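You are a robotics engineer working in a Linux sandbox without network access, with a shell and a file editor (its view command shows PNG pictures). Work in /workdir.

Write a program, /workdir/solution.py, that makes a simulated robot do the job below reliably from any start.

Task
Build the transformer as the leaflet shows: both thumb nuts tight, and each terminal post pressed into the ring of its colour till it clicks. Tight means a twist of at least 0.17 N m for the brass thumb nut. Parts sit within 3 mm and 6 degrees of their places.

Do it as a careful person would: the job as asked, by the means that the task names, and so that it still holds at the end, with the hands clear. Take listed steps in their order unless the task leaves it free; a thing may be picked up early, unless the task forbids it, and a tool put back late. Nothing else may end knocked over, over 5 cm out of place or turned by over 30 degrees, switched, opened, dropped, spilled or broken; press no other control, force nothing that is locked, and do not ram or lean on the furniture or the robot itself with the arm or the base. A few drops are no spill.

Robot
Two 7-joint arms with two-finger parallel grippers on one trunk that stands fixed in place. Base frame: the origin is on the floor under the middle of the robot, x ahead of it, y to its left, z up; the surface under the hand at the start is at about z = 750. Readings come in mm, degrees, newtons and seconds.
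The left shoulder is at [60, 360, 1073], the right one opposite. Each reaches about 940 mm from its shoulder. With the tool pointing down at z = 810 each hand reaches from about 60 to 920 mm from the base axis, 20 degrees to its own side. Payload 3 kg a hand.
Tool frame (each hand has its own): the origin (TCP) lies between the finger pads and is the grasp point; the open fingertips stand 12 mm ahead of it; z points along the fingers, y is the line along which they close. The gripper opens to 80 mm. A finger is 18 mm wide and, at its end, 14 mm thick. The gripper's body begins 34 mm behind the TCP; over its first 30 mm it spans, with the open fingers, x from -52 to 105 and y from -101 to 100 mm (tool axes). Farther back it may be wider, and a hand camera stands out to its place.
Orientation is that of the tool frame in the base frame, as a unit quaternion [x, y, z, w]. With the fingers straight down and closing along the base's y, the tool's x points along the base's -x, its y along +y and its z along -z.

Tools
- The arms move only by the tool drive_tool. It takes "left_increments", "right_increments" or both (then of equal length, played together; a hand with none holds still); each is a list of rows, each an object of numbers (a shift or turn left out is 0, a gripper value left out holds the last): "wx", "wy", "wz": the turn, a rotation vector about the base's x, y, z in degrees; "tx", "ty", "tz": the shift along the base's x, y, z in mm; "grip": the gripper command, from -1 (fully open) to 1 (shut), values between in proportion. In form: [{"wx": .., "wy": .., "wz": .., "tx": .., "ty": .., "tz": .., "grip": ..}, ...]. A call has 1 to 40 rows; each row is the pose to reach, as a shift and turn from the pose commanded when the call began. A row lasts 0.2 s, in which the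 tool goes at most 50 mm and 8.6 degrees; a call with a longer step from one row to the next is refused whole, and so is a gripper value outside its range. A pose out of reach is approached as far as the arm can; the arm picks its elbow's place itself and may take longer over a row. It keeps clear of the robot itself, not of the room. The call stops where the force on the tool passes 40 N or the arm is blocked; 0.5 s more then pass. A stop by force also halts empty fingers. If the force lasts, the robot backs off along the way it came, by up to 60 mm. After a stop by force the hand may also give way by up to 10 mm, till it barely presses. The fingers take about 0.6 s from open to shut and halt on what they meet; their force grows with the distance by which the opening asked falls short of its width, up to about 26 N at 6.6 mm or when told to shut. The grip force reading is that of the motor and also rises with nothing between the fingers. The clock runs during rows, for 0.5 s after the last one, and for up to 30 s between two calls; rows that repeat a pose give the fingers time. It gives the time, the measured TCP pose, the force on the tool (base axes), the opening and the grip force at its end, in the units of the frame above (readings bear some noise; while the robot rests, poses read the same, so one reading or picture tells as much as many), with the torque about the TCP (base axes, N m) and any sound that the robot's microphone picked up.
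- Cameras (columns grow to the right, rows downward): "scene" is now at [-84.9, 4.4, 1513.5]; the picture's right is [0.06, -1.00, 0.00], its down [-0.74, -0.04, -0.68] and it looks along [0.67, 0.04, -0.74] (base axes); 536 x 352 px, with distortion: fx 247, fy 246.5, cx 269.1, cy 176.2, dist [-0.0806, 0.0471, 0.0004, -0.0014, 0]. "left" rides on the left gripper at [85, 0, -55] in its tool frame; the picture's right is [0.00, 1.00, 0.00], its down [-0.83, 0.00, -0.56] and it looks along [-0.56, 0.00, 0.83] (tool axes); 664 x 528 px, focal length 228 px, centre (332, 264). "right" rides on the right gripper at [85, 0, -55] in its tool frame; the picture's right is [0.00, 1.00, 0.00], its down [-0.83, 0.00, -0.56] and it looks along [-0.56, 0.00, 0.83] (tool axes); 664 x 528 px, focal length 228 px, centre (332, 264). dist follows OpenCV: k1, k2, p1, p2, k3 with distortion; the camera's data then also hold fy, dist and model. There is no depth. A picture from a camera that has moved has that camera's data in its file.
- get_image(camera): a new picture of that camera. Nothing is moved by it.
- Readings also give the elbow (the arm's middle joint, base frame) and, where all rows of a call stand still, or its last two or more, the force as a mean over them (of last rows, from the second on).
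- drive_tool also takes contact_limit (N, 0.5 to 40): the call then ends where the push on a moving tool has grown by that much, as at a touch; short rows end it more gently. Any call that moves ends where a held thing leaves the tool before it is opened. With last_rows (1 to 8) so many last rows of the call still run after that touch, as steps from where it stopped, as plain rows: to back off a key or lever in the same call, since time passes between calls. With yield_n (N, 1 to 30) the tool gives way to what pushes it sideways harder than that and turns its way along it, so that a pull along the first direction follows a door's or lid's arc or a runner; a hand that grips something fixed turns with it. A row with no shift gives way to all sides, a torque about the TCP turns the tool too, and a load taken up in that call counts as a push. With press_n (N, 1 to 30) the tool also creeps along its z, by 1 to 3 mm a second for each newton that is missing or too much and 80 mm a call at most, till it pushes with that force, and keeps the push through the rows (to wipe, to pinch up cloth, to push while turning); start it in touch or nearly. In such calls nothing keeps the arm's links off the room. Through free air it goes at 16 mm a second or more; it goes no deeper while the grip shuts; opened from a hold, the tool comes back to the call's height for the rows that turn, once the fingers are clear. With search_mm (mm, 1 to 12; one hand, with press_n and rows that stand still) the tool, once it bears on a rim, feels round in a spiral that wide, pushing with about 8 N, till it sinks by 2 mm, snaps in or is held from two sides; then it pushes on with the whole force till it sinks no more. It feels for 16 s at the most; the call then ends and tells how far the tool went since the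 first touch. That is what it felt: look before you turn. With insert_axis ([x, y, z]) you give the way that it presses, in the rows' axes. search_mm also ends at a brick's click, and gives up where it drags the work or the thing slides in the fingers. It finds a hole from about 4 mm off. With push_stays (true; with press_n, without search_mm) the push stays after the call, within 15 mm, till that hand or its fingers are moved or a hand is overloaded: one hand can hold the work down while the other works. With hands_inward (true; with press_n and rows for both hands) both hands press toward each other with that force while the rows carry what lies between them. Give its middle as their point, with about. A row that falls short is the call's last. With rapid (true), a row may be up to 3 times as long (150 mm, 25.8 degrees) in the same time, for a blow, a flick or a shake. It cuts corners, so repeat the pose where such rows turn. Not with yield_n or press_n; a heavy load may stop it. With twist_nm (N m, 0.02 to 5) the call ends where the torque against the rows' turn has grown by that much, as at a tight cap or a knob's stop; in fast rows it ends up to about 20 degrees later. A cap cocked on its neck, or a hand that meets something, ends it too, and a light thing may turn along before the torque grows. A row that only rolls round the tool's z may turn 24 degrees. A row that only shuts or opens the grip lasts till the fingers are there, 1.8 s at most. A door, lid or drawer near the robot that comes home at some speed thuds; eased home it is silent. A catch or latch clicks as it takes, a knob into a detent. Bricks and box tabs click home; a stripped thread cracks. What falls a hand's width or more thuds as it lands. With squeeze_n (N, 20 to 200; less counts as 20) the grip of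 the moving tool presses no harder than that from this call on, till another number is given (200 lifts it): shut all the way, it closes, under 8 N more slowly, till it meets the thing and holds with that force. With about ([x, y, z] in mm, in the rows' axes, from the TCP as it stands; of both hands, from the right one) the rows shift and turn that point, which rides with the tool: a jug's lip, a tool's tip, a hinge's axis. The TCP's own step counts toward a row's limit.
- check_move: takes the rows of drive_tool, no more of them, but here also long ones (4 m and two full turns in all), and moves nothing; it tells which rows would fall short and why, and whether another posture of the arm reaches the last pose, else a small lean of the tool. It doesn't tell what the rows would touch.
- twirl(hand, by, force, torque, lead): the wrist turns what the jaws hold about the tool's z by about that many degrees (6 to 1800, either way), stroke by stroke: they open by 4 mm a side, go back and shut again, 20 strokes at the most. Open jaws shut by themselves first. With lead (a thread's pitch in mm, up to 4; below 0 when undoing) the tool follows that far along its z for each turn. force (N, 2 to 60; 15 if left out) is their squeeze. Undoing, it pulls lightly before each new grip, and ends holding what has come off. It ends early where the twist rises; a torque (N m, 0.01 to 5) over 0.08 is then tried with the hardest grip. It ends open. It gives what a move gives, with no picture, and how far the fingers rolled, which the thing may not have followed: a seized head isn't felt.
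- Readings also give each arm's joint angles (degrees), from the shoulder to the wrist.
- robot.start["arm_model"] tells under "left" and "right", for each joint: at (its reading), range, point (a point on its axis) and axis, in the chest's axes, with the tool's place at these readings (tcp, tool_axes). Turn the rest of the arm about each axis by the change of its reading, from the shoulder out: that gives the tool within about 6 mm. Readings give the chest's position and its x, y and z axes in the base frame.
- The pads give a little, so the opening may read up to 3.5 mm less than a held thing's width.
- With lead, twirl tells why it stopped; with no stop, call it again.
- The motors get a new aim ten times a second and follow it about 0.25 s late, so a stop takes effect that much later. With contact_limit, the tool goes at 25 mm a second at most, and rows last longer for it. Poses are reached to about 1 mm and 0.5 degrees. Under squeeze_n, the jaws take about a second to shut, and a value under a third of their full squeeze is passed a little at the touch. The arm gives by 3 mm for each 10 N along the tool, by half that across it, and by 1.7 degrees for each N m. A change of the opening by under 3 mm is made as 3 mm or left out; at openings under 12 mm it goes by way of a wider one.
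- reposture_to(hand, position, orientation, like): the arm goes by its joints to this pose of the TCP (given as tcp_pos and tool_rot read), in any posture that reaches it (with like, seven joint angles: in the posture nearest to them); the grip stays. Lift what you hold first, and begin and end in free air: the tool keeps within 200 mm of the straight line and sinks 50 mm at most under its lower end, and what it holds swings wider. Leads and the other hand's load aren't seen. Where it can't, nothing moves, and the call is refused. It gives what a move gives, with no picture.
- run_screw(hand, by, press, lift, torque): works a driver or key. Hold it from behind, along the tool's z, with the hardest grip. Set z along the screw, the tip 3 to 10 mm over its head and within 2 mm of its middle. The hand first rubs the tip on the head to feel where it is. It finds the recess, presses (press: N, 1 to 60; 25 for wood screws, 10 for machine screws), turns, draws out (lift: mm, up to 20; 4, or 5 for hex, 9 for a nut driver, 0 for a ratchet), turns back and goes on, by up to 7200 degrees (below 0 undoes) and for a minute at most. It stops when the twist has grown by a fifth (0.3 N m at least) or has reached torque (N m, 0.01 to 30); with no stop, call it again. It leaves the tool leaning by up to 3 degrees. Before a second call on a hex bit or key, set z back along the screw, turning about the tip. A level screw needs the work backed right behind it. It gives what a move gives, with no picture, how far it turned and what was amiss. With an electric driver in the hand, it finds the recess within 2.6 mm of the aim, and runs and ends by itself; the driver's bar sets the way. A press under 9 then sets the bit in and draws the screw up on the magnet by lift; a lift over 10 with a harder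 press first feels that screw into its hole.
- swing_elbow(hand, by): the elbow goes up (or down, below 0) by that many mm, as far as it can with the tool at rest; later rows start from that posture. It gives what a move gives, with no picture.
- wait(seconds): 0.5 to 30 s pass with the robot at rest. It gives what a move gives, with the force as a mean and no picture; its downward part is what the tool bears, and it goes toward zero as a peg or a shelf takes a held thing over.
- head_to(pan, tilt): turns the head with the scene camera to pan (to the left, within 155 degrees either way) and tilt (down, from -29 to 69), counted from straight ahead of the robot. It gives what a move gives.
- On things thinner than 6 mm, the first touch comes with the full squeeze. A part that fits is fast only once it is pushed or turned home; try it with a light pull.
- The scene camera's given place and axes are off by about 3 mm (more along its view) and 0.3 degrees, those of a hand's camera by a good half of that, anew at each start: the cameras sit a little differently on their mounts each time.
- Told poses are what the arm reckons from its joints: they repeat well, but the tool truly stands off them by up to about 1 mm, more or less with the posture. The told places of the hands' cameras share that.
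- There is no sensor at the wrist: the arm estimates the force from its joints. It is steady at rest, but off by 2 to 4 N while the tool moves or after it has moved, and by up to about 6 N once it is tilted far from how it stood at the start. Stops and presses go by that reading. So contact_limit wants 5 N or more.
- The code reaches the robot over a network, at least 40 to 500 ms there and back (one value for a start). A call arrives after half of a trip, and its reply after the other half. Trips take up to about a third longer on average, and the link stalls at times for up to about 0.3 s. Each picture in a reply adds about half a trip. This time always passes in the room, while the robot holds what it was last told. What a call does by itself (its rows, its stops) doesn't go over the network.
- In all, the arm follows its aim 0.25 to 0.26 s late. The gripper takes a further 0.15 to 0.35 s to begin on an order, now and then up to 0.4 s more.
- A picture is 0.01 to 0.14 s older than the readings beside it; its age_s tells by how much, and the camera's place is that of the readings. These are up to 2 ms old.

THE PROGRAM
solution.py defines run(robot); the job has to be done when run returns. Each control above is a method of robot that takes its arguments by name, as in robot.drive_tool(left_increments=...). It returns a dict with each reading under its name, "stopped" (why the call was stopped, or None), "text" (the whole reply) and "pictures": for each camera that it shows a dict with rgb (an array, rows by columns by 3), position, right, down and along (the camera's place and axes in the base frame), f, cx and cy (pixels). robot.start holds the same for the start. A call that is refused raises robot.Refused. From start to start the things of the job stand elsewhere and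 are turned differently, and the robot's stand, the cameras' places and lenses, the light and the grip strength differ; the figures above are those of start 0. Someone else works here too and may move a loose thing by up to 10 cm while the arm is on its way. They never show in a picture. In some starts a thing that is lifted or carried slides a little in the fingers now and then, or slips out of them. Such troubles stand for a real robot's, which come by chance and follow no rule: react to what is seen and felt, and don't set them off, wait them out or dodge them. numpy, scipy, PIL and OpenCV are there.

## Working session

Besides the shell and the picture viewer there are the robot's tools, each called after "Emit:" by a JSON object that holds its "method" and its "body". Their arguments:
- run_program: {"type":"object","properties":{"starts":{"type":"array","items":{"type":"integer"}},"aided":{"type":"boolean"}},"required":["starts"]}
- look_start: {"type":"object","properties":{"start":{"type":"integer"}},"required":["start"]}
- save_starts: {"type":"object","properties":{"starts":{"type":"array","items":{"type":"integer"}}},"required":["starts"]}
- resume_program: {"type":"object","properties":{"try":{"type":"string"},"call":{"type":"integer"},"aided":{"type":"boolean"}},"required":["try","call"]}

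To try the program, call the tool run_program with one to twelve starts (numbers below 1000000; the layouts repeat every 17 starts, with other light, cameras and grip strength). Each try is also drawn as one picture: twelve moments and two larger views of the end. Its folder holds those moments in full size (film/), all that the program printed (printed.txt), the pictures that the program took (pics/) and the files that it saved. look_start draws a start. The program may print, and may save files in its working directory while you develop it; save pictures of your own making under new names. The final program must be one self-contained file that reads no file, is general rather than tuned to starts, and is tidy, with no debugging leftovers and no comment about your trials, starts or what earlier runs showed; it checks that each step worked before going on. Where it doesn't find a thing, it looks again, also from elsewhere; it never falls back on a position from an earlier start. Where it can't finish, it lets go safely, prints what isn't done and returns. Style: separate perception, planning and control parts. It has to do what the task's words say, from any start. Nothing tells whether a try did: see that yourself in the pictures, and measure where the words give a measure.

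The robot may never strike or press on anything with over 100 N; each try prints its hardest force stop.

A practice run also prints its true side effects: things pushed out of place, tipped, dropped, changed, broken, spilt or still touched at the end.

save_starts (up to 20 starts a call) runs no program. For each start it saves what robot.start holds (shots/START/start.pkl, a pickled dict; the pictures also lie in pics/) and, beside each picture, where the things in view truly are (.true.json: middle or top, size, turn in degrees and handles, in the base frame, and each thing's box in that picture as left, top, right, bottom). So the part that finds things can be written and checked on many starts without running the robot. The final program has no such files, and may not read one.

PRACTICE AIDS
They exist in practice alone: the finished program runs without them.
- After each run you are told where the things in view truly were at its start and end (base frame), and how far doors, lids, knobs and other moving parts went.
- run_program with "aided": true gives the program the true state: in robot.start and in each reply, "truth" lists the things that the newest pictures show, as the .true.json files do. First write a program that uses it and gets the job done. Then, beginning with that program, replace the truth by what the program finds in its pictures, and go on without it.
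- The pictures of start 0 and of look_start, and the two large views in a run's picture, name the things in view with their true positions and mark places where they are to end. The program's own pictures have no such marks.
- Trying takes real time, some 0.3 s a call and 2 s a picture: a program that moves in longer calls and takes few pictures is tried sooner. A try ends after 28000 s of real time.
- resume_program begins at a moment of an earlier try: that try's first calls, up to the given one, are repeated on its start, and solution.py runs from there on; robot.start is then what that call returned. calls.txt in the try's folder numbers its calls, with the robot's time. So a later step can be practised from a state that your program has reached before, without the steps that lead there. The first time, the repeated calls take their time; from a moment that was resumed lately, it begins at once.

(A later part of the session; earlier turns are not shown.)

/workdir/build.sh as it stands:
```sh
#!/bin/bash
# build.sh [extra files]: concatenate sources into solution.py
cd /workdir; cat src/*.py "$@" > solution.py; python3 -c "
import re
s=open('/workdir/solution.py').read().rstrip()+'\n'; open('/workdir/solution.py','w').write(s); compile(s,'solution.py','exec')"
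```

```bash
cd /workdir && cat src/n_hand* src/fz_world*
```

```text
# ----------------------------------------------------------------------------
# Control: what a hand does with the parts
# ----------------------------------------------------------------------------

LOOK_HEIGHT, OVERVIEW_HEIGHT, MEETING_POINT = 55.0, 960.0, (440.0, 0.0, 1000.0)
THREAD_PITCH, FREE_TURNS, NUT_OPENING = 1.0, 5.2, 39.0
TIGHT, SIDE_VIEW_WEIGHT = 0.17, 0.4


class Hand(Arm):
    """An arm at work on the bench; it keeps the world up to date with what it sees."""

    def __init__(self, robot, name, world):
        super().__init__(robot, name)
        self.world = world
        self.held = self.hold = self.grip = self.target = None
        self.home, self.home_joints = pose((470, self.side * 520, 1070), hand_down(180)), self.joints

    def go(self, target, opening=None, beyond=None):
        """Go up, across and down to a pose, clear of all that is known, so that the pose `beyond` is in reach next."""
        load, ends = self.held and (self.held.kind.shape, self.hold), [target] if beyond is None else [target, beyond]
        ways = routes(self.side, self.aim, target, max(self.opening, opening or 0), self.world.obstacles([self.held]), load)
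        way = next((way for way in ways if self.reaches(way + ends)), None)
        if not way:
            raise NoWay(self.name, ends[-1])
        rise, descent = subdivide(self.aim, way[:1], 20, 8), subdivide(way[-1], [target], 20, 8)
        if opening is not None and way[0][2, 3] > self.aim[2, 3] + 1:
            self.go_through(*rise)
            rise = []
        self.go_through(*rise, *way[1:], *descent, opening=opening, step=45)
        self.keep_elbow_up()

    def park(self):
        if distance(self.aim, self.home)[0] > 5:
            try:
                self.go(self.home)
            except NoWay:
                self.untangle()
            self.take_bearings()

    def untangle(self):
        """Rise high above everything, and take up the posture that the arm had at home."""
        self.move(raised(self.aim, self.home[2, 3] - self.aim[2, 3]))
        if self.tool[2, 3] < TABLE + 250:
            raise NoWay(self.name, self.home)
        self.reposture(self.home, self.home_joints)

    @property
    def dropped(self):
        return self.held is not None and self.opening < 2.5

    def look_over(self, point):
        """A view of a point from above and from the robot's side."""
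        x, y = np.clip(point[:2] - (40, 0), (400, -600), (760, 500))
        self.go(pose((x, y, OVERVIEW_HEIGHT), hand_down(180)), FULL_OPENING)
        return self.look()

    def sight_core(self):
        """Take a view, and fit the core to it."""
        view = self.look()
        if self.held:
            self.check_hold(view)
        if not self.world.follow_core(view, [(self.held.kind.shape, view.tool @ self.hold)] if self.held else []):
            raise Lost(self.world.core)
        return view

    def sight(self, thing):
        """Take a view, and find in it a thing that should lie close by."""
        if thing.seat is not None:
            self.sight_core()
            return
        view = self.look()
        if not any(self.world.follow(thing, view, reach) for reach in (30 + thing.kind.shape.radius, 220)):
            raise Lost(thing)

    def reach_for(self, thing, grip):
        """Bring the open hand to a thing. Returns False, without touching it, if it lies elsewhere by now."""
        planned, lying, self.grip = grip.on(thing), (thing.rest, thing.perched), grip
        self.go(raised(planned, LOOK_HEIGHT), grip.opening, planned)
        self.sight(thing)
        self.target = grip.on(thing)
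        if (thing.rest, thing.perched) != lying or max(distance(self.target, planned)) > 6:
            return False
        self.go_through(raised(self.target, 30), step=20)
        self.settle(self.target, 0.8)
        return True

    def take(self, thing):
        """Shut the jaws on a thing that the hand has reached for."""
        grip = self.grip
        error = (inverse(self.target) @ self.tool)[:3, 3] * (1, 0, 1)
        self.set_opening(0)
        less, more = (0.45 * grip.width, 6) if thing.perched else (4.5, 2)
        if not grip.width - less < self.opening < grip.width + more:
            raise Trouble(f"the jaws read {self.opening:.0f} mm on the {thing.kind.name}")
        self.held, self.hold = thing, shifted(grip.hold, -error)

    def offer(self):
        """Hold a long thing upright, out toward the other arm."""
        self.go(pose(MEETING_POINT, hand_down(-90 * self.side, -90)))

    def take_over(self, giver):
        """Take what the other hand offers, by its other face and just above that hand's fingers."""
        thing, given, back = giver.held, giver.grip, pose((0, 0, -130))
        self.grip = Grip(thing.kind, thing.rest, given.yaw, along=given.along + 26 * direction(given.yaw)[0])
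        self.target = giver.tool @ giver.hold @ pose((0, 0, thing.kind.height), OVERTURNED) @ inverse(self.grip.hold)
        self.go(self.target @ back, self.grip.opening)
        self.feel_to(self.target)
        self.take(thing)
        giver.held = None
        giver.set_opening(self.grip.opening)
        giver.go_through(giver.aim @ back, step=20)

    def check_hold(self, view):
        hold, quality = hold_seen(self.held.kind, self.hold, view)
        if quality < 0.4:
            raise Trouble(f"the {self.held.kind.name} does not show in the jaws as it was taken")
        self.hold = hold

    def let_go(self, opening):
        """Open the jaws and rise to where the camera sees what they held."""
        self.held = None
        self.set_opening(opening)
        self.go_through(raised(self.aim, LOOK_HEIGHT), step=15)

    def set_down(self, base):
        """Lower the held thing till it lies on the bench at this base, and let it go."""
        thing, tool = self.held, raised(base @ self.grip.laying, 0.5)
        self.go(raised(tool, 30))
        self.feel_to(tool)
        thing.frame = base @ thing.rest.pose
        self.let_go(self.grip.opening)
        self.sight(thing)

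    def drag(self, thing, trail):
        """Slide a thing through a trail, in the jaws or under the fingertips."""
        options = {}
        if isinstance(self.grip, Touch):
            self.feel_to(raised(self.aim, -TOUCH_GAP), step=2)
            self.press(10)
            options = {"press_n": 10, "insert_axis": [0, 0, -1]}
        else:
            self.take(thing)
        offset = self.aim[:3, 3] - trail[0][0][:3, 3]
        stopped = self.move(*(shifted(tool, offset) for tool, _ in trail), step=8, swing=4, **options)
        self.world.slide(thing, min(trail, key=lambda stop: distance(stop[0], self.tool)[0])[1])
        self.let_go(self.grip.opening)
        self.take_bearings()
        self.sight(thing)
        if stopped:
            raise Trouble(f"the {thing.kind.name} would not slide: {stopped}")

    def back_out(self):
        """After trouble: ease off, and rise clear of the work with what is still held."""
        for _ in range(2):
            self.move(self.tool)
            if self.dropped:
                self.held.lose(self.tool[:3, 3])
                self.held = None
            if self.grip and not self.held:
                self.set_opening(max(self.opening, self.grip.opening))
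            if not self.move(raised(self.aim, np.clip(TABLE + 230 - self.tool[2, 3], 0, LOOK_HEIGHT)), step=10):
                break
        self.take_bearings()

    def height_over(self, seat):
        """How high the held part is, counted as the seat's height is."""
        return (inverse(self.world.support(seat)) @ self.tool @ self.hold)[2, 3]

    def bring_over(self, seat, yaw):
        """Hold the part just over what guides it. Returns the tool pose for any height of it."""
        def tool(height):
            return seat.tool(self.world.support(seat), self.hold, yaw, height)

        above, aside = seat.lookout
        lookout, known = tool(seat.entry + above), self.world.core.frame
        self.go(lookout @ pose((0, -aside * np.sign(lookout[0, 1]), 0)), beyond=tool(seat.lowest(self.hold)))
        self.sight_core()
        if aside and distance(known, self.world.core.frame)[0] < 4:
            self.world.move_core(between(known, self.world.core.frame, SIDE_VIEW_WEIGHT))
        self.go_through(tool(seat.entry + 16), step=15)
        offset = self.settle(tool(seat.entry + 4), 0.45)
        return lambda height: shifted(tool(height), offset)

    def leave_on(self, seat, yaw):
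        self.world.build_in(self.held, seat, yaw)
        seat.side, seat.firm, seat.snug, seat.tight = self.side, seat.kind is NUT, False, False
        self.held = None

    def swung(self, depth):
        """Whether a long part has swung in the jaws as it would if one of its ends had not gone this deep."""
        swing = np.degrees(max(depth, 5.5) / ROD_X)
        hold, _ = swung_hold(self.held.kind, self.hold, self.look(), 0.5, swing * np.linspace(-1.4, 1.4, 5))
        return distance(hold, self.hold)[1] > 0.45 * swing

    def slip_on(self, seat, yaw):
        """Slide the held part down its limb or rods, and let it go."""
        tool, on_both_rods = self.bring_over(seat, yaw), seat.kind in (YOKE, BOARD)
        depth = 5.5 if on_both_rods else 11
        self.feel_to(tool(seat.entry - depth), step=1.5)
        if self.height_over(seat) > seat.entry - depth / 2:
            self.press(8, search_mm=4)
            if self.height_over(seat) > seat.entry - depth / 2:
                raise Trouble(f"the {seat.kind.name} does not go on")
        if on_both_rods and self.swung(seat.entry - self.height_over(seat)):
            self.move(tool(seat.entry + 12), step=2)
            raise Trouble(f"the {seat.kind.name} goes on at one end only")
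        for _ in range(2):
            above = self.height_over(seat) - seat.lowest(self.hold)
            if above > 2.5:
                self.feel_to(raised(self.aim, -above))
        above = self.height_over(seat) - seat.height
        if above > 4 and on_both_rods:
            self.check_hold(self.look())
            self.move(tool(seat.entry + 4), step=2, swing=1)
            raise Trouble(f"the {seat.kind.name} sticks {above:.0f} mm above its seat")
        self.leave_on(seat, yaw)
        self.let_go(self.grip.width + 9)
        if seat.on_limb:
            above = self.world.height_seen(seat, self.look())
        seat.firm = above is not None and above < 2.5

    def plug_in(self, seat, yaw):
        """Stand the held post in its socket, and let it go."""
        tool = self.bring_over(seat, yaw)
        self.clicked = False
        self.feel_to(tool(seat.lowest(self.hold)), step=1.5)
        if self.height_over(seat) > seat.entry - 2.5:
            self.press(8, search_mm=3)
            if self.height_over(seat) > seat.entry - 2.5:
                raise Trouble(f"the {seat.kind.name} does not find its socket")
        self.leave_on(seat, yaw)
        self.let_go(self.grip.width + 7)

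    def press_home(self, seat, yaw):
        """Press a part down with the fingertips, astride of the limb or rod that it is on."""
        def tool(above):
            return seat.pressing(self.world.support(seat), yaw, above)

        travel = seat.entry - seat.height
        self.go(tool(travel + 35), 26 if seat.on_limb else 9 if seat.kind is SLEEVE else 0)
        self.sight_core()
        offset = self.settle(tool(travel + 5), 0.8)
        self.feel_to(shifted(tool(-5), offset), step=2)
        if self.tool[2, 3] < tool(-3.5)[2, 3]:
            raise Lost(seat.part)
        self.press(26 if seat.on_board else 10, rows=10)
        if seat.on_board and not self.clicked:
            self.press(30, rows=10)
        above = self.tool[2, 3] - tool(0)[2, 3]
        self.move(raised(self.aim, travel + 45), step=15)
        self.take_bearings()
        if seat.on_limb and above > 2.5:
            above = self.world.height_seen(seat, self.look())
            if above is None:
                raise Lost(seat.part)
        seat.firm = above < 2.5 and (self.clicked or not seat.on_board)
        if not seat.firm:
            raise Trouble(f"the {seat.kind.name} does not go home; it stands {above:.0f} mm high")

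    def screw_on(self, seat, yaw):
        """Set the held nut on its rod and run it down till it nearly bears."""
        tool = self.bring_over(seat, yaw)
        self.feel_to(tool(seat.entry - 5), step=1.5)
        if self.height_over(seat) > seat.entry - 0.5:
            self.press(8, search_mm=3)
        self.leave_on(seat, yaw)
        self.run_down(seat, 360 * FREE_TURNS, 0.15)
        self.let_go(NUT_OPENING)

    def run_down(self, seat, degrees, torque):
        """Turn a nut with a light grip, so far or till its twist reaches the torque."""
        while degrees > 30:
            rolled, stopped = self.twirl(min(degrees, 1800), force=15, torque=torque, lead=THREAD_PITCH)
            if stopped and "nothing" in stopped:
                raise Lost(seat.part)
            degrees = 0 if stopped else degrees - max(rolled, 90)

    def resists(self, seat, torque):
        """Whether the nut between the open jaws bears this twist."""
        self.move(self.aim @ flat(0, 0, 0, -15))
        self.set_opening(0)
        if self.opening < 18:
            raise Lost(seat.part)
        stopped = self.move(self.aim @ flat(0, 0, 0, 8), swing=1, twist_nm=torque)
        self.set_opening(NUT_OPENING)
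        return "torque" in (stopped or "")

    def tighten(self, seat, hold, yaw, fully):
        """Turn a nut till it just bears, or fully: till the hardest grip slips on it and it
        has stood the test of its twist twice running."""
        def tool():
            return seat.tool(self.world.support(seat), hold, yaw, seat.height + 0.5)

        self.go(raised(tool(), LOOK_HEIGHT), NUT_OPENING)
        self.sight_core()
        self.go_through(raised(tool(), 22), step=15)
        self.settle(tool(), 0.6)
        if fully:
            tests = []
            while tests[-2:] != [True, True]:
                if len(tests) == 12:
                    raise Trouble("the nut does not come tight")
                self.twirl(180, force=60, torque=0.6)
                tests.append(self.resists(seat, TIGHT))
        else:
            self.run_down(seat, 900, 0.07)
        seat.snug, seat.tight = True, fully
        self.let_go(NUT_OPENING)
class World:
    """What is known of the bench and of the things on it."""

    def __init__(self):
        self.things = [Thing(kind) for kind in KIT]
        self.core, self.board = self.of_kind(CORE)[0], self.of_kind(BOARD)[0]
        self.fixtures, self.mishaps = [], []
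        self.bench = self.first_map = None

    def of_kind(self, kind):
        return [thing for thing in self.things if thing.kind is kind]

    def missing(self):
        return [thing for thing in self.things if thing.frame is None]

    def known(self, but=None):
        return [thing for thing in self.things if thing.frame is not None and thing is not but]

    def built(self, but=None):
        return [thing for thing in self.known(but) if thing is self.core or thing.seat is not None]

    def loose(self):
        return [thing for thing in self.things if thing.frame is not None and thing.seat is None and thing is not self.core]

    def obstacles(self, ignored=()):
        points = surfaces([thing for thing in self.known() + self.fixtures if thing not in ignored])
        points = np.vstack([points, self.bench.points]) if self.bench else points
        return points[points[:, 2] > TABLE + 1]

    def wariness(self, side, tool):
        """A cost for poses like those at which this arm has run into trouble."""
        return sum(25 * np.exp(-norm(np.divide(distance(tool, other), (60, 25))) ** 2)
                   for arm, other in self.mishaps if arm == side)

    def support(self, seat):
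        return (self.board if seat.on_board else self.core).frame

    def move_core(self, frame):
        """Stand the core at a frame, its x to the robot's right, and take along what sits on it."""
        self.core.frame = flat(*frame[:2, 3], TABLE, wrap(heading(frame[:, 0]) + 90, 180) - 90)
        for thing in self.built(but=self.core):
            thing.frame = self.core.frame @ thing.seat

    def slide(self, thing, base):
        """Note where a thing was slid to; one that is built in has taken the core along."""
        thing.frame = base @ thing.rest.pose
        if thing.seat is not None:
            self.move_core(thing.frame @ inverse(thing.seat))

    def build_in(self, thing, seat, yaw):
        thing.frame = self.support(seat) @ flat(seat.x, 0, seat.height, yaw)
        thing.seat, seat.part = inverse(self.core.frame) @ thing.frame, thing

    def trust(self, seen):
        """The quality of a sighting, less where other things stand or one like it has proved false."""
        spots = [spot for thing in self.of_kind(seen.kind) for spot in thing.false_spots]
        doubt = 0.1 * sum(norm((spot - seen.middle)[:2]) < 20 for spot in spots)
        return seen.quality - doubt - (self.first_map.share_among_others(seen) if self.first_map else 0)

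    def find(self, missing, known, views, area, step, least):
        """Give the missing things the best places that the views offer, large things first. Till
        the bench is mapped nothing has been handled, and so each is taken to lie in its usual way."""
        for low, high, coarseness in ((140, np.inf, 2), (60, 140, 1.6), (25, 60, 1.3), (0, 25, 1)):
            wanted = [thing for thing in missing if low <= thing.kind.shape.radius < high]
            if not wanted:
                continue
            sight, sightings = Sight(views, known), []
            for kind in dict.fromkeys(thing.kind for thing in wanted):
                count = 4 + sum(thing.kind is kind for thing in wanted)
                ways = list(itertools.product(kind.rests, kind.levels))[:None if self.first_map else 1]
                found = [seen for way in ways for seen in sight.search(kind, *way, area, step * coarseness, count)]
                best = sorted(found, key=self.trust)[-2:]
                if self.first_map and kind.large and best and self.trust(best[-1]) < 0.8:
                    found += [sight.lean(seen) for seen in best]
                sightings += found
            for seen in sorted(sightings, key=self.trust, reverse=True):
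                thing = next((thing for thing in wanted if thing.kind is seen.kind and thing.frame is None), None)
                rivals = [other for other in known if other.kind is seen.kind or not seen.tilted]
                if thing and self.trust(seen) > least and not any(overlap(seen, other) for other in rivals):
                    thing.frame, thing.rest, thing.quality = seen.frame, seen.rest, seen.quality
                    known = known + [thing]

    def survey(self, views):
        """Find all that is missing, and map the rest of the bench."""
        self.find(self.missing(), self.known(), views, SURVEY_AREA, 2.0, 0.45)
        if not self.first_map:
            self.first_map = BenchMap(views, [thing for thing in self.known() if thing.quality > 0.6])
            for thing in self.loose():
                if self.trust(thing) < 0.4:
                    thing.frame = None
        if self.board in self.loose() and self.board.base[2, 3] > TABLE + 1 and not self.fixtures:
            self.fixtures.append(Thing(BLOCK, raised(self.board.base, -BLOCK_HEIGHT), BLOCK.rests[0]))
        if self.core.frame is not None:
            self.move_core(self.core.frame)
        self.bench = BenchMap(views, self.known())

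    def review(self, views, point):
        """Check the loose things round a point, and look there for those that are missing."""
        racks = [thing for thing in self.loose() if thing.kind is RACK]
        for thing in self.loose():
            if thing not in racks and norm((thing.middle - point)[:2]) < 100 + thing.kind.shape.radius:
                sight = Sight(views, self.known(thing))
                if sight.showing(thing):
                    seen = sight.check(thing)
                    if seen.quality > 0.45:
                        thing.frame = seen.frame
                    else:
                        thing.lose(thing.middle)
        self.find(self.missing(), self.known(), views, area_round(point, 250), 2.0, 0.55)
        for fixture in self.fixtures + racks:
            self.follow(fixture, views[-1], 120)

    def find_perched(self, thing, views):
        """Look round the place where a thing was lost, for it to lie on other things."""
        kind, point = thing.kind, thing.lost_at
        sight = Sight(views, [other for other in self.known() if other.kind.colours[0] in kind.colours])
        tops = {2 * round(apply(other.frame, prism.corners)[:, 2].max() / 2) for other in self.known() + self.fixtures
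                for prism in other.kind.shape.prisms[:2] if norm((other.middle - point)[:2]) < 220}
        sightings = [seen for level in tops | {TABLE + 3} for rest in kind.rests
                     for seen in sight.search(kind, rest, level, area_round(point, 170), 2.0 + kind.shape.radius / 50, 1)]
        if kind.large:
            sightings += [sight.lean(seen) for seen in sorted(sightings, key=self.trust)[-3:]]
        seen = max(sightings, key=self.trust, default=None)
        if seen and self.trust(seen) > (0.5 if kind.large else 0.35):
            thing.frame, thing.rest, thing.quality = seen.frame, seen.rest, seen.quality

    def follow(self, thing, view, reach):
        """Find a loose thing again within reach of its last place. Returns whether it is there."""
        seen, known = Thing(thing.kind), self.known(thing)
        self.find([seen], known, [view], area_round(thing.middle, reach), 1.5, 0.55)
        sight = Sight([view], [] if thing.perched else known)
        seen = max(sight.check(thing), seen, key=lambda seen: seen.quality + 0.05 * (seen.rest is thing.rest))
        if self.trust(seen) <= (0.55 if not thing.perched else 0.45 if thing.kind.large else 0.3):
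            return False
        if thing.kind is NUT and seen.rest.level:
            faces = [sight.check(Thing(NUT, seen.base @ rest.pose, rest)) for rest in NUT.rests[:2]]
            seen = faces[int(shows_collar(*faces, view))]
        turned = heading((inverse(thing.base) @ seen.base)[:, 0])
        alike = inverse(seen.rest.pose) @ flat(0, 0, 0, wrap(turned, seen.rest.period) - turned) @ seen.rest.pose
        thing.frame, thing.rest, thing.quality, thing.lost_at = seen.frame @ alike, seen.rest, seen.quality, None
        if thing.kind is BOARD:
            self._read_face(view)
        return True

    def _read_face(self, view):
        """The board's outline is alike at both ends and on both faces; its rings tell them apart."""
        shares = ring_shares(self.board.frame, view)
        self.board.face_down = np.sum(shares.max(axis=0) > 0.5) < 3
        if np.trace(shares[::-1]) > np.trace(shares) + 1:
            self.board.frame = self.board.frame @ flat(0, 0, 0, 180)

    def follow_core(self, view, hiding=()):
        """Fit the core anew with what sits on its rods, or by the board alone once that is on.
        Returns whether it is still about where it was."""
        edges, steady = NO_EDGES, [thing for thing in self.built() if thing.kind in (CORE, YOKE, SLEEVE)]
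        for thing in steady if self.board.seat is None else [self.board]:
            others = [(other.kind.shape, other.frame) for other in self.built(but=thing)] + list(hiding)
            edges += thing.kind.shape.visible(thing.frame, view, others).moved(inverse(self.core.frame) @ thing.frame)
        frame, self.core.quality = fit_level(edges, self.core.frame, view)
        if self.core.quality > 0.45:
            self.move_core(frame)
        return self.core.quality > 0.45

    def find_core(self, view):
        """Find the core again, with all that sits on it. Returns whether the view shows it."""
        thing, last = self.core if self.board.seat is None else self.board, self.core.frame
        sightings = Sight([view]).search(thing.kind, thing.rest, thing.frame[2, 3], area_round(thing.middle, 250), 3.0, 4)
        fits = []
        for frame in [last] + [seen.frame for seen in sightings]:
            self.move_core(frame)
            if self.follow_core(view) and self.follow_core(view):
                fits.append((self.core.quality, self.core.frame))
        self.move_core(max(fits, key=lambda fit: fit[0], default=(0, last))[1])
        return bool(fits)

    def height_seen(self, seat, view):
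        """How far above its seat the view shows a part that was put on; None if it is not there."""
        self.follow_core(view)
        others = [(other.kind.shape, other.frame) for other in self.built(but=seat.part)]
        fits = [refine(seat.kind.shape, raised(seat.part.frame, height), [view], (0.3, 0.3, 2, 0.2, 0.2, 1), others)
                for height in np.arange(0, seat.entry - seat.height + 2, 3)]
        frame, seat.part.quality = max(fits, key=lambda fit: fit[1] + 0.1 * (fit is fits[0]))
        return frame[2, 3] - seat.part.frame[2, 3] if seat.part.quality > 0.55 else None

    def ring_colours(self, view):
        """The colour of each ring on the board, from its left end on."""
        shares = ring_shares(self.board.frame, view)
        rings, colours = linear_sum_assignment(shares, maximize=True)
        return [POST_COLOURS[index] for index in colours] if np.sort(shares[rings, colours])[1] > 0.5 else None


def fit_held(kind, hold, view, sink, swing):
    """The best fit near `hold` of a thing in the jaws, which may have sunk (mm) and
    swung (degrees) by about so much, and the quality (0 to 1) of that sighting."""
    pivot = flat(*view.tool[:3, 3], heading(view.tool[:, 1]) - 90)
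    frame, support = refine(kind.shape, view.tool @ hold, [view], (0.3, 0.3, sink, 0.2, swing, 0.3), pivot=pivot)
    return inverse(view.tool) @ frame, float(np.sqrt(max(likeness(kind, frame, view, view.free)[0], 0.3) * support))


def swung_hold(kind, hold, view, sink, swings):
    fits = (fit_held(kind, pose(rotation=turn("y", swing)) @ hold, view, sink, 4) for swing in swings)
    return max(fits, key=lambda fit: fit[1])


def hold_seen(kind, hold, view):
    """How a thing lies in the jaws, where it may have slid from `hold`, and the quality of that sighting."""
    best = fit_held(kind, hold, view, 2, 0.02)
    for sunk in (3, 6, 9):
        lower = fit_held(kind, shifted(hold, -sunk * view.tool[2, :3]), view, 2, 0.02)
        best = lower if lower[1] > best[1] + 0.04 else best
    swung = swung_hold(kind, best[0], view, 2, (0, -6, 6, -12, 12))
    return swung if swung[1] > best[1] + 0.08 else best
```

```bash
cd /workdir && ./build.sh && python3 lint.py; cp -r src src_035; ./build.sh dev.py && wc solution.py
```

```text
undefined set()
unused names set()
unused attrs set()
foreign attrs ['T', 'accumulate', 'all', 'any', 'append', 'argmax', 'as_euler', 'as_matrix', 'as_quat', 'as_rotvec', 'astype', 'check_move', 'drive_tool', 'fromkeys', 'get', 'get_image', 'group', 'insert', 'inv', 'items', 'join', 'max', 'mean', 'min', 'query', 'ravel', 'reposture_to', 'reshape', 'solve', 'start', 'sum', 'swing_elbow', 'tolist', 'values']
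long lines 0 lines 2376
  2497  14527 125320 solution.py
```

Emit:
{"method": "run_program", "body": {"starts": [1724,1732,1741,1734,1735,1736,1737,1738,1739,1740]}}

```text
start 1724: the program ran to its end; ended at 1459 s after 545 calls; force stops 0; side effects: none; picture: runs/035_start1724/film.png
truly, at the start (base frame, mm): transformer core middle [666.0, -69.0, 820.0], turned -101.0 degrees; green spacer middle [539.0, 203.0, 755.0], turned -65.0 degrees; green spacer middle [485.0, 90.0, 755.0], turned -67.0 degrees; bare copper coil middle [442.0, 188.0, 762.0], turned -15.0 degrees; bare copper coil middle [669.0, 286.0, 762.0], turned -167.0 degrees; green spacer middle [504.0, -135.0, 755.0], turned 174.0 degrees; green spacer middle [550.0, -43.0, 755.0], turned -117.0 degrees; taped coil middle [748.0, 272.0, 760.0], turned 26.0 degrees; taped coil middle [700.0, 115.0, 760.0], turned -167.0 degrees; core yoke middle [762.0, -65.0, 758.0], turned -90.0 degrees; porcelain sleeve middle [434.0, -376.0, 757.0], turned 129.0 degrees; porcelain sleeve middle [415.0, -330.0, 757.0], turned 3.0 degrees; terminal board middle [728.0, -330.0, 766.0], turned -90.0 degrees; brass thumb nut middle [594.0, -267.0, 757.0], turned 48.0 degrees; brass thumb nut middle [803.0, -345.0, 757.0], turned -37.0 degrees; green terminal post middle [754.0, -446.0, 757.0], turned -166.0 degrees
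truly, at the end (base frame, mm): transformer core middle [666.0, -68.0, 820.0], turned -101.0 degrees; green spacer middle [660.0, -102.0, 817.0], turned -11.0 degrees; green spacer middle [660.0, -103.0, 783.0], turned -11.0 degrees; bare copper coil middle [659.0, -103.0, 800.0], turned 79.0 degrees; bare copper coil middle [673.0, -35.0, 800.0], turned 79.0 degrees; green spacer middle [672.0, -34.0, 783.0], turned 79.0 degrees; green spacer middle [672.0, -35.0, 817.0], turned 169.0 degrees; taped coil middle [660.0, -102.0, 832.0], turned 80.0 degrees; taped coil middle [673.0, -35.0, 832.0], turned 79.0 degrees; core yoke middle [666.0, -69.0, 853.0], turned -101.0 degrees; porcelain sleeve middle [653.0, -143.0, 868.0], turned 8.0 degrees; terminal board middle [667.0, -69.0, 879.0], turned -101.0 degrees; brass thumb nut middle [652.0, -143.0, 890.0], turned 44.0 degrees; brass thumb nut middle [680.0, 6.0, 890.0], turned 55.0 degrees; green terminal post middle [663.0, -91.0, 888.0], turned -67.0 degrees; black terminal post middle [675.0, -26.0, 888.0], turned 78.0 degrees
The transformer is built: both nuts are tight and all five posts have clicked home.

start 1732: the program ran to its end; ended at 1768 s after 748 calls; force stops 0; side effects: none; picture: runs/035_start1732/film.png
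truly, at the start (base frame, mm): transformer core middle [648.0, -130.0, 820.0], turned -90.0 degrees; green spacer middle [483.0, -268.0, 755.0], turned 73.0 degrees; green spacer middle [786.0, 140.0, 755.0], turned 153.0 degrees; bare copper coil middle [561.0, 20.0, 762.0], turned -104.0 degrees; bare copper coil middle [680.0, 261.0, 762.0], turned 60.0 degrees; green spacer middle [479.0, 95.0, 755.0], turned 39.0 degrees; green spacer middle [767.0, 55.0, 755.0], turned 81.0 degrees; taped coil middle [694.0, 25.0, 760.0], turned -1.0 degrees; taped coil middle [686.0, 109.0, 760.0], turned 176.0 degrees; core yoke middle [763.0, -122.0, 758.0], turned -93.0 degrees; porcelain sleeve middle [519.0, -355.0, 757.0], turned -140.0 degrees; porcelain sleeve middle [586.0, -535.0, 757.0], turned 74.0 degrees; terminal board middle [734.0, -380.0, 766.0], turned -101.0 degrees; brass thumb nut middle [543.0, -550.0, 757.0], turned 102.0 degrees; brass thumb nut middle [771.0, -252.0, 757.0], turned 81.0 degrees; green terminal post middle [530.0, -113.0, 757.0], turned -159.0 degrees
truly, at the end (base frame, mm): transformer core middle [647.0, -130.0, 820.0], turned -91.0 degrees; green spacer middle [648.0, -164.0, 817.0], turned 0.0 degrees; green spacer middle [648.0, -95.0, 783.0], turned 180.0 degrees; bare copper coil middle [648.0, -164.0, 800.0], turned 179.0 degrees; bare copper coil middle [649.0, -95.0, 800.0], turned -91.0 degrees; green spacer middle [648.0, -164.0, 783.0], turned 0.0 degrees; green spacer middle [648.0, -96.0, 817.0], turned -1.0 degrees; taped coil middle [648.0, -165.0, 832.0], turned -1.0 degrees; taped coil middle [649.0, -95.0, 832.0], turned 89.0 degrees; core yoke middle [648.0, -131.0, 853.0], turned -91.0 degrees; porcelain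 sleeve middle [647.0, -206.0, 868.0], turned 107.0 degrees; terminal board middle [648.0, -129.0, 879.0], turned -91.0 degrees; brass thumb nut middle [648.0, -54.0, 890.0], turned -153.0 degrees; brass thumb nut middle [647.0, -206.0, 890.0], turned 118.0 degrees; green terminal post middle [648.0, -151.0, 888.0], turned -47.0 degrees; black terminal post middle [649.0, -85.0, 888.0], turned -44.0 degrees
The transformer is built: both nuts are tight and all five posts have clicked home.

start 1741: the program ran to its end; ended at 1430 s after 628 calls; force stops 0; side effects: none; picture: runs/035_start1741/film.png
truly, at the start (base frame, mm): transformer core middle [666.0, -69.0, 820.0], turned -101.0 degrees; green spacer middle [539.0, 203.0, 755.0], turned -65.0 degrees; green spacer middle [485.0, 90.0, 755.0], turned -67.0 degrees; bare copper coil middle [442.0, 188.0, 762.0], turned -15.0 degrees; bare copper coil middle [669.0, 286.0, 762.0], turned -167.0 degrees; green spacer middle [504.0, -135.0, 755.0], turned 174.0 degrees; green spacer middle [550.0, -43.0, 755.0], turned -117.0 degrees; taped coil middle [748.0, 272.0, 760.0], turned 26.0 degrees; taped coil middle [700.0, 115.0, 760.0], turned -167.0 degrees; core yoke middle [762.0, -65.0, 758.0], turned -90.0 degrees; porcelain sleeve middle [434.0, -376.0, 757.0], turned 129.0 degrees; porcelain sleeve middle [415.0, -330.0, 757.0], turned 3.0 degrees; terminal board middle [728.0, -330.0, 766.0], turned -90.0 degrees; brass thumb nut middle [594.0, -267.0, 757.0], turned 48.0 degrees; brass thumb nut middle [803.0, -345.0, 757.0], turned -37.0 degrees; green terminal post middle [754.0, -446.0, 757.0], turned -166.0 degrees
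truly, at the end (base frame, mm): transformer core middle [666.0, -68.0, 820.0], turned -101.0 degrees; green spacer middle [660.0, -102.0, 817.0], turned -11.0 degrees; green spacer middle [660.0, -102.0, 783.0], turned -11.0 degrees; bare copper coil middle [660.0, -103.0, 800.0], turned 79.0 degrees; bare copper coil middle [672.0, -34.0, 800.0], turned 80.0 degrees; green spacer middle [672.0, -34.0, 783.0], turned 80.0 degrees; green spacer middle [672.0, -35.0, 817.0], turned 169.0 degrees; taped coil middle [672.0, -34.0, 832.0], turned -101.0 degrees; taped coil middle [660.0, -103.0, 832.0], turned -100.0 degrees; core yoke middle [666.0, -69.0, 853.0], turned -100.0 degrees; porcelain sleeve middle [653.0, -143.0, 868.0], turned 58.0 degrees; terminal board middle [666.0, -68.0, 879.0], turned -100.0 degrees; brass thumb nut middle [652.0, -143.0, 890.0], turned -158.0 degrees; brass thumb nut middle [680.0, 6.0, 890.0], turned 65.0 degrees; green terminal post middle [662.0, -90.0, 888.0], turned -69.0 degrees; black terminal post middle [674.0, -25.0, 888.0], turned 78.0 degrees
The transformer is built: both nuts are tight and all five posts have clicked home.

start 1734: the program ran to its end; ended at 1369 s after 579 calls; force stops 0; side effects: none; picture: runs/035_start1734/film.png
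truly, at the start (base frame, mm): transformer core middle [648.0, 70.0, 820.0], turned -90.0 degrees; green spacer middle [519.0, 54.0, 755.0], turned 163.0 degrees; green spacer middle [604.0, 451.0, 755.0], turned 80.0 degrees; bare copper coil middle [440.0, 293.0, 762.0], turned -12.0 degrees; bare copper coil middle [561.0, 286.0, 762.0], turned -32.0 degrees; green spacer middle [703.0, 446.0, 755.0], turned 32.0 degrees; green spacer middle [552.0, 155.0, 755.0], turned 72.0 degrees; taped coil middle [468.0, 374.0, 760.0], turned -138.0 degrees; taped coil middle [465.0, 172.0, 760.0], turned -140.0 degrees; core yoke middle [765.0, 194.0, 758.0], turned 93.0 degrees; porcelain sleeve middle [585.0, -148.0, 757.0], turned 4.0 degrees; porcelain sleeve middle [531.0, -223.0, 757.0], turned -112.0 degrees; terminal board middle [708.0, -162.0, 766.0], turned -91.0 degrees; brass thumb nut middle [425.0, -211.0, 757.0], turned -24.0 degrees; brass thumb nut middle [782.0, -71.0, 757.0], turned -67.0 degrees; green terminal post middle [737.0, 36.0, 757.0], turned -92.0 degrees
truly, at the end (base frame, mm): transformer core middle [648.0, 70.0, 820.0], turned -90.0 degrees; green spacer middle [648.0, 105.0, 817.0], turned 90.0 degrees; green spacer middle [648.0, 35.0, 817.0], turned -90.0 degrees; bare copper coil middle [649.0, 35.0, 800.0], turned 0.0 degrees; bare copper coil middle [647.0, 105.0, 800.0], turned 0.0 degrees; green spacer middle [648.0, 105.0, 783.0], turned -90.0 degrees; green spacer middle [649.0, 35.0, 783.0], turned -180.0 degrees; taped coil middle [649.0, 35.0, 832.0], turned 90.0 degrees; taped coil middle [649.0, 105.0, 832.0], turned -90.0 degrees; core yoke middle [648.0, 71.0, 853.0], turned 90.0 degrees; porcelain sleeve middle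 [649.0, -6.0, 868.0], turned 10.0 degrees; terminal board middle [649.0, 70.0, 879.0], turned -90.0 degrees; brass thumb nut middle [648.0, 146.0, 890.0], turned 65.0 degrees; brass thumb nut middle [648.0, -6.0, 890.0], turned -58.0 degrees; black terminal post middle [649.0, 114.0, 888.0], turned 75.0 degrees; blue terminal post middle [648.0, 26.0, 888.0], turned -122.0 degrees
The transformer is built: both nuts are tight and all five posts have clicked home.

start 1735: the program ran to its end; ended at 1405 s after 656 calls; force stops 0; side effects: none; picture: runs/035_start1735/film.png
truly, at the start (base frame, mm): transformer core middle [748.0, 70.0, 820.0], turned -90.0 degrees; green spacer middle [673.0, 417.0, 755.0], turned -36.0 degrees; green spacer middle [549.0, 48.0, 755.0], turned 120.0 degrees; bare copper coil middle [586.0, 258.0, 762.0], turned -7.0 degrees; bare copper coil middle [818.0, 443.0, 762.0], turned -160.0 degrees; green spacer middle [734.0, 286.0, 755.0], turned -163.0 degrees; green spacer middle [839.0, 304.0, 755.0], turned -150.0 degrees; taped coil middle [625.0, 140.0, 760.0], turned 7.0 degrees; taped coil middle [648.0, 332.0, 760.0], turned 174.0 degrees; core yoke middle [851.0, 122.0, 758.0], turned 107.0 degrees; porcelain sleeve middle [631.0, -143.0, 757.0], turned 164.0 degrees; porcelain sleeve middle [851.0, -38.0, 757.0], turned -67.0 degrees; terminal board middle [814.0, -189.0, 766.0], turned -88.0 degrees; brass thumb nut middle [651.0, -234.0, 757.0], turned -20.0 degrees; brass thumb nut middle [687.0, -95.0, 757.0], turned -38.0 degrees; green terminal post middle [922.0, -173.0, 757.0], turned -91.0 degrees
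truly, at the end (base frame, mm): transformer core middle [748.0, 70.0, 820.0], turned -90.0 degrees; green spacer middle [749.0, 105.0, 817.0], turned 0.0 degrees; green spacer middle [748.0, 35.0, 783.0], turned -180.0 degrees; bare copper coil middle [749.0, 36.0, 800.0], turned -180.0 degrees; bare copper coil middle [748.0, 105.0, 800.0], turned 90.0 degrees; green spacer middle [749.0, 104.0, 783.0], turned 90.0 degrees; green spacer middle [748.0, 36.0, 817.0], turned 0.0 degrees; taped coil middle [749.0, 104.0, 832.0], turned -90.0 degrees; taped coil middle [749.0, 35.0, 832.0], turned -90.0 degrees; core yoke middle [749.0, 70.0, 853.0], turned 90.0 degrees; porcelain sleeve middle [748.0, -5.0, 868.0], turned 36.0 degrees; terminal board middle [749.0, 70.0, 879.0], turned -90.0 degrees; brass thumb nut middle [748.0, -6.0, 890.0], turned -154.0 degrees; brass thumb nut middle [748.0, 146.0, 890.0], turned -163.0 degrees; green terminal post middle [749.0, 48.0, 888.0], turned 64.0 degrees; black terminal post middle [749.0, 114.0, 888.0], turned -20.0 degrees
The transformer is built: both nuts are tight and all five posts have clicked home.

start 1736: the program ran to its end; ended at 1333 s after 554 calls; force stops 0; side effects: none; picture: runs/035_start1736/film.png
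truly, at the start (base frame, mm): transformer core middle [645.0, 17.0, 820.0], turned -97.0 degrees; green spacer middle [523.0, 65.0, 755.0], turned -45.0 degrees; green spacer middle [464.0, 261.0, 755.0], turned -53.0 degrees; bare copper coil middle [640.0, 342.0, 762.0], turned 124.0 degrees; bare copper coil middle [882.0, 284.0, 762.0], turned 31.0 degrees; green spacer middle [671.0, 426.0, 755.0], turned 68.0 degrees; green spacer middle [705.0, 191.0, 755.0], turned -73.0 degrees; taped coil middle [532.0, 367.0, 760.0], turned 128.0 degrees; taped coil middle [529.0, 161.0, 760.0], turned 56.0 degrees; core yoke middle [752.0, 30.0, 758.0], turned -89.0 degrees; porcelain sleeve middle [604.0, 179.0, 757.0], turned 94.0 degrees; porcelain sleeve middle [465.0, -43.0, 757.0], turned -96.0 degrees; terminal board middle [728.0, -230.0, 766.0], turned -90.0 degrees; brass thumb nut middle [794.0, -350.0, 757.0], turned 99.0 degrees; brass thumb nut middle [484.0, -238.0, 757.0], turned -104.0 degrees; green terminal post middle [743.0, -94.0, 757.0], turned -170.0 degrees
truly, at the end (base frame, mm): transformer core middle [645.0, 17.0, 820.0], turned -97.0 degrees; green spacer middle [641.0, -18.0, 783.0], turned -97.0 degrees; green spacer middle [641.0, -18.0, 817.0], turned -97.0 degrees; bare copper coil middle [649.0, 51.0, 800.0], turned -8.0 degrees; bare copper coil middle [641.0, -18.0, 800.0], turned -97.0 degrees; green spacer middle [649.0, 51.0, 817.0], turned 82.0 degrees; green spacer middle [649.0, 51.0, 783.0], turned 173.0 degrees; taped coil middle [641.0, -18.0, 832.0], turned -7.0 degrees; taped coil middle [649.0, 51.0, 832.0], turned 83.0 degrees; core yoke middle [645.0, 16.0, 853.0], turned -97.0 degrees; porcelain sleeve middle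 [636.0, -59.0, 868.0], turned -133.0 degrees; terminal board middle [646.0, 16.0, 879.0], turned -97.0 degrees; brass thumb nut middle [655.0, 92.0, 890.0], turned -168.0 degrees; brass thumb nut middle [636.0, -59.0, 890.0], turned -57.0 degrees; green terminal post middle [643.0, -6.0, 888.0], turned -88.0 degrees; black terminal post middle [651.0, 60.0, 888.0], turned 97.0 degrees
The transformer is built: both nuts are tight and all five posts have clicked home.

start 1737: the program ran to its end; ended at 1710 s after 664 calls; force stops 0; side effects: none; picture: runs/035_start1737/film.png
truly, at the start (base frame, mm): transformer core middle [744.0, -94.0, 820.0], turned -88.0 degrees; green spacer middle [574.0, 54.0, 755.0], turned -169.0 degrees; green spacer middle [678.0, 274.0, 755.0], turned 94.0 degrees; bare copper coil middle [818.0, 317.0, 762.0], turned 106.0 degrees; bare copper coil middle [742.0, 84.0, 762.0], turned -135.0 degrees; green spacer middle [492.0, 68.0, 755.0], turned -173.0 degrees; green spacer middle [882.0, 111.0, 755.0], turned -177.0 degrees; taped coil middle [890.0, 202.0, 760.0], turned -67.0 degrees; taped coil middle [726.0, 180.0, 760.0], turned 138.0 degrees; core yoke middle [867.0, -68.0, 758.0], turned -107.0 degrees; porcelain sleeve middle [658.0, -325.0, 757.0], turned 94.0 degrees; porcelain sleeve middle [628.0, -69.0, 757.0], turned 0.0 degrees; terminal board middle [864.0, -338.0, 766.0], turned -87.0 degrees; brass thumb nut middle [864.0, -198.0, 757.0], turned 24.0 degrees; brass thumb nut middle [665.0, -424.0, 757.0], turned 36.0 degrees; green terminal post middle [541.0, -149.0, 757.0], turned 168.0 degrees
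truly, at the end (base frame, mm): transformer core middle [744.0, -94.0, 820.0], turned -88.0 degrees; green spacer middle [742.0, -59.0, 783.0], turned 92.0 degrees; green spacer middle [742.0, -59.0, 817.0], turned 2.0 degrees; bare copper coil middle [742.0, -59.0, 800.0], turned 92.0 degrees; bare copper coil middle [744.0, -128.0, 800.0], turned 92.0 degrees; green spacer middle [744.0, -128.0, 783.0], turned 92.0 degrees; green spacer middle [744.0, -129.0, 817.0], turned 2.0 degrees; taped coil middle [744.0, -128.0, 832.0], turned 2.0 degrees; taped coil middle [742.0, -58.0, 832.0], turned -178.0 degrees; core yoke middle [743.0, -93.0, 853.0], turned 92.0 degrees; porcelain sleeve middle [747.0, -169.0, 868.0], turned 98.0 degrees; porcelain sleeve middle [741.0, -17.0, 868.0], turned 76.0 degrees; terminal board middle [743.0, -94.0, 879.0], turned -88.0 degrees; brass thumb nut middle [746.0, -170.0, 890.0], turned -147.0 degrees; brass thumb nut middle [741.0, -18.0, 890.0], turned -121.0 degrees; green terminal post middle [744.0, -116.0, 888.0], turned -72.0 degrees
The transformer is built: both nuts are tight and all five posts have clicked home.

start 1738: the program ran to its end; ended at 1584 s after 661 calls; force stops 0; side effects: none; picture: runs/035_start1738/film.png
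truly, at the start (base frame, mm): transformer core middle [748.0, 20.0, 820.0], turned -90.0 degrees; green spacer middle [708.0, 179.0, 755.0], turned 31.0 degrees; green spacer middle [648.0, 333.0, 755.0], turned -24.0 degrees; bare copper coil middle [709.0, 255.0, 762.0], turned 1.0 degrees; bare copper coil middle [720.0, 420.0, 762.0], turned -165.0 degrees; green spacer middle [526.0, 217.0, 755.0], turned 58.0 degrees; green spacer middle [767.0, 340.0, 755.0], turned 71.0 degrees; taped coil middle [555.0, 335.0, 760.0], turned -91.0 degrees; taped coil middle [872.0, 251.0, 760.0], turned 145.0 degrees; core yoke middle [873.0, 44.0, 758.0], turned -74.0 degrees; porcelain sleeve middle [941.0, -348.0, 757.0], turned 164.0 degrees; porcelain sleeve middle [522.0, 68.0, 757.0], turned 53.0 degrees; terminal board middle [828.0, -183.0, 766.0], turned -94.0 degrees; brass thumb nut middle [655.0, -42.0, 757.0], turned 92.0 degrees; brass thumb nut middle [773.0, -386.0, 757.0], turned -136.0 degrees; green terminal post middle [634.0, 89.0, 757.0], turned 48.0 degrees
truly, at the end (base frame, mm): transformer core middle [747.0, 20.0, 820.0], turned -90.0 degrees; green spacer middle [748.0, 55.0, 817.0], turned 0.0 degrees; green spacer middle [748.0, -14.0, 817.0], turned 0.0 degrees; bare copper coil middle [748.0, 55.0, 800.0], turned 0.0 degrees; bare copper coil middle [748.0, -15.0, 800.0], turned -90.0 degrees; green spacer middle [747.0, -14.0, 783.0], turned 179.0 degrees; green spacer middle [748.0, 55.0, 783.0], turned 90.0 degrees; taped coil middle [748.0, 55.0, 832.0], turned -90.0 degrees; taped coil middle [748.0, -15.0, 832.0], turned 90.0 degrees; core yoke middle [748.0, 21.0, 853.0], turned 90.0 degrees; porcelain sleeve middle [747.0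, -56.0, 868.0], turned -1.0 degrees; terminal board middle [747.0, 20.0, 879.0], turned -90.0 degrees; brass thumb nut middle [748.0, 96.0, 890.0], turned -14.0 degrees; brass thumb nut middle [747.0, -56.0, 890.0], turned -33.0 degrees; green terminal post middle [747.0, -2.0, 888.0], turned -87.0 degrees; black terminal post middle [748.0, 64.0, 888.0], turned 73.0 degrees
The transformer is built: both nuts are tight and all five posts have clicked home.

start 1739: the program ran to its end; ended at 463 s after 510 calls; force stops 0; side effects: tf yoke is still touched; picture: runs/035_start1739/film.png
truly, at the start (base frame, mm): transformer core middle [693.0, -34.0, 820.0], turned 95.0 degrees; green spacer middle [569.0, 69.0, 755.0], turned 23.0 degrees; green spacer middle [606.0, 299.0, 755.0], turned -148.0 degrees; bare copper coil middle [716.0, 116.0, 762.0], turned -94.0 degrees; bare copper coil middle [684.0, 283.0, 762.0], turned -92.0 degrees; green spacer middle [638.0, 202.0, 755.0], turned 39.0 degrees; green spacer middle [780.0, 250.0, 755.0], turned 50.0 degrees; taped coil middle [800.0, 353.0, 760.0], turned -51.0 degrees; taped coil middle [793.0, -2.0, 760.0], turned 91.0 degrees; core yoke middle [485.0, -16.0, 758.0], turned 90.0 degrees; porcelain sleeve middle [630.0, -271.0, 757.0], turned 133.0 degrees; porcelain sleeve middle [806.0, -137.0, 757.0], turned -60.0 degrees; terminal board middle [789.0, -260.0, 766.0], turned -93.0 degrees; brass thumb nut middle [753.0, -430.0, 757.0], turned -77.0 degrees; brass thumb nut middle [544.0, -295.0, 757.0], turned -115.0 degrees; green terminal post middle [607.0, -358.0, 757.0], turned 82.0 degrees
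truly, at the end (base frame, mm): transformer core middle [693.0, -34.0, 820.0], turned 95.0 degrees; green spacer middle [696.0, -70.0, 783.0], turned 96.0 degrees; green spacer middle [696.0, -69.0, 817.0], turned -85.0 degrees; bare copper coil middle [690.0, 0.0, 800.0], turned -85.0 degrees; bare copper coil middle [696.0, -69.0, 800.0], turned 5.0 degrees; green spacer middle [690.0, 0.0, 817.0], turned -85.0 degrees; green spacer middle [690.0, 0.0, 783.0], turned 5.0 degrees; taped coil middle [690.0, 0.0, 832.0], turned 5.0 degrees; taped coil middle [696.0, -69.0, 832.0], turned 5.0 degrees; core yoke middle [487.0, -13.0, 974.0], turned 90.0 degrees; porcelain sleeve middle [630.0, -271.0, 757.0], turned 133.0 degrees; porcelain sleeve middle [806.0, -137.0, 757.0], turned -60.0 degrees; terminal board middle [789.0, -260.0, 766.0], turned -93.0 degrees; brass thumb nut middle [753.0, -430.0, 757.0], turned -77.0 degrees; brass thumb nut middle [544.0, -295.0, 757.0], turned -115.0 degrees; green terminal post middle [607.0, -358.0, 757.0], turned 82.0 degrees
Stopped: the left arm has no clear way. Not done: put on the yoke; put on the left sleeve at 111 mm; put on the right sleeve at 111 mm; put on the board; put on the left nut at 133 mm; put on the right nut at 133 mm; turn down the right nut at 133 mm; tighten the left nut at 133 mm; tighten the right nut at 133 mm; put the posts into their rings

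start 1740: the program ran to its end; ended at 1477 s after 666 calls; force stops 0; side effects: none; picture: runs/035_start1740/film.png
truly, at the start (base frame, mm): transformer core middle [656.0, -142.0, 820.0], turned -89.0 degrees; green spacer middle [432.0, -55.0, 755.0], turned -94.0 degrees; green spacer middle [437.0, 70.0, 755.0], turned 139.0 degrees; bare copper coil middle [682.0, 22.0, 762.0], turned -94.0 degrees; bare copper coil middle [474.0, 252.0, 762.0], turned 156.0 degrees; green spacer middle [593.0, 127.0, 755.0], turned -38.0 degrees; green spacer middle [685.0, 99.0, 755.0], turned 57.0 degrees; taped coil middle [806.0, 171.0, 760.0], turned 138.0 degrees; taped coil middle [555.0, -62.0, 760.0], turned -81.0 degrees; core yoke middle [767.0, -81.0, 758.0], turned -78.0 degrees; porcelain sleeve middle [912.0, -364.0, 757.0], turned -83.0 degrees; porcelain sleeve middle [484.0, -132.0, 757.0], turned 139.0 degrees; terminal board middle [737.0, -351.0, 766.0], turned -79.0 degrees; brass thumb nut middle [429.0, -212.0, 757.0], turned -115.0 degrees; brass thumb nut middle [713.0, -552.0, 757.0], turned -132.0 degrees; green terminal post middle [656.0, -533.0, 757.0], turned 95.0 degrees
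truly, at the end (base frame, mm): transformer core middle [656.0, -142.0, 820.0], turned -90.0 degrees; green spacer middle [656.0, -108.0, 817.0], turned 180.0 degrees; green spacer middle [657.0, -177.0, 817.0], turned 90.0 degrees; bare copper coil middle [656.0, -108.0, 800.0], turned -90.0 degrees; bare copper coil middle [657.0, -177.0, 800.0], turned 90.0 degrees; green spacer middle [657.0, -177.0, 783.0], turned -91.0 degrees; green spacer middle [656.0, -107.0, 783.0], turned 90.0 degrees; taped coil middle [657.0, -178.0, 832.0], turned 90.0 degrees; taped coil middle [656.0, -108.0, 832.0], turned 180.0 degrees; core yoke middle [656.0, -143.0, 853.0], turned -90.0 degrees; porcelain sleeve middle [656.0, -218.0, 868.0], turned 136.0 degrees; terminal board middle [656.0, -142.0, 879.0], turned -90.0 degrees; brass thumb nut middle [656.0, -218.0, 890.0], turned -25.0 degrees; brass thumb nut middle [656.0, -66.0, 890.0], turned -44.0 degrees; green terminal post middle [656.0, -164.0, 888.0], turned -73.0 degrees; black terminal post middle [656.0, -98.0, 888.0], turned 106.0 degrees
The transformer is built: both nuts are tight and all five posts have clicked home.
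```

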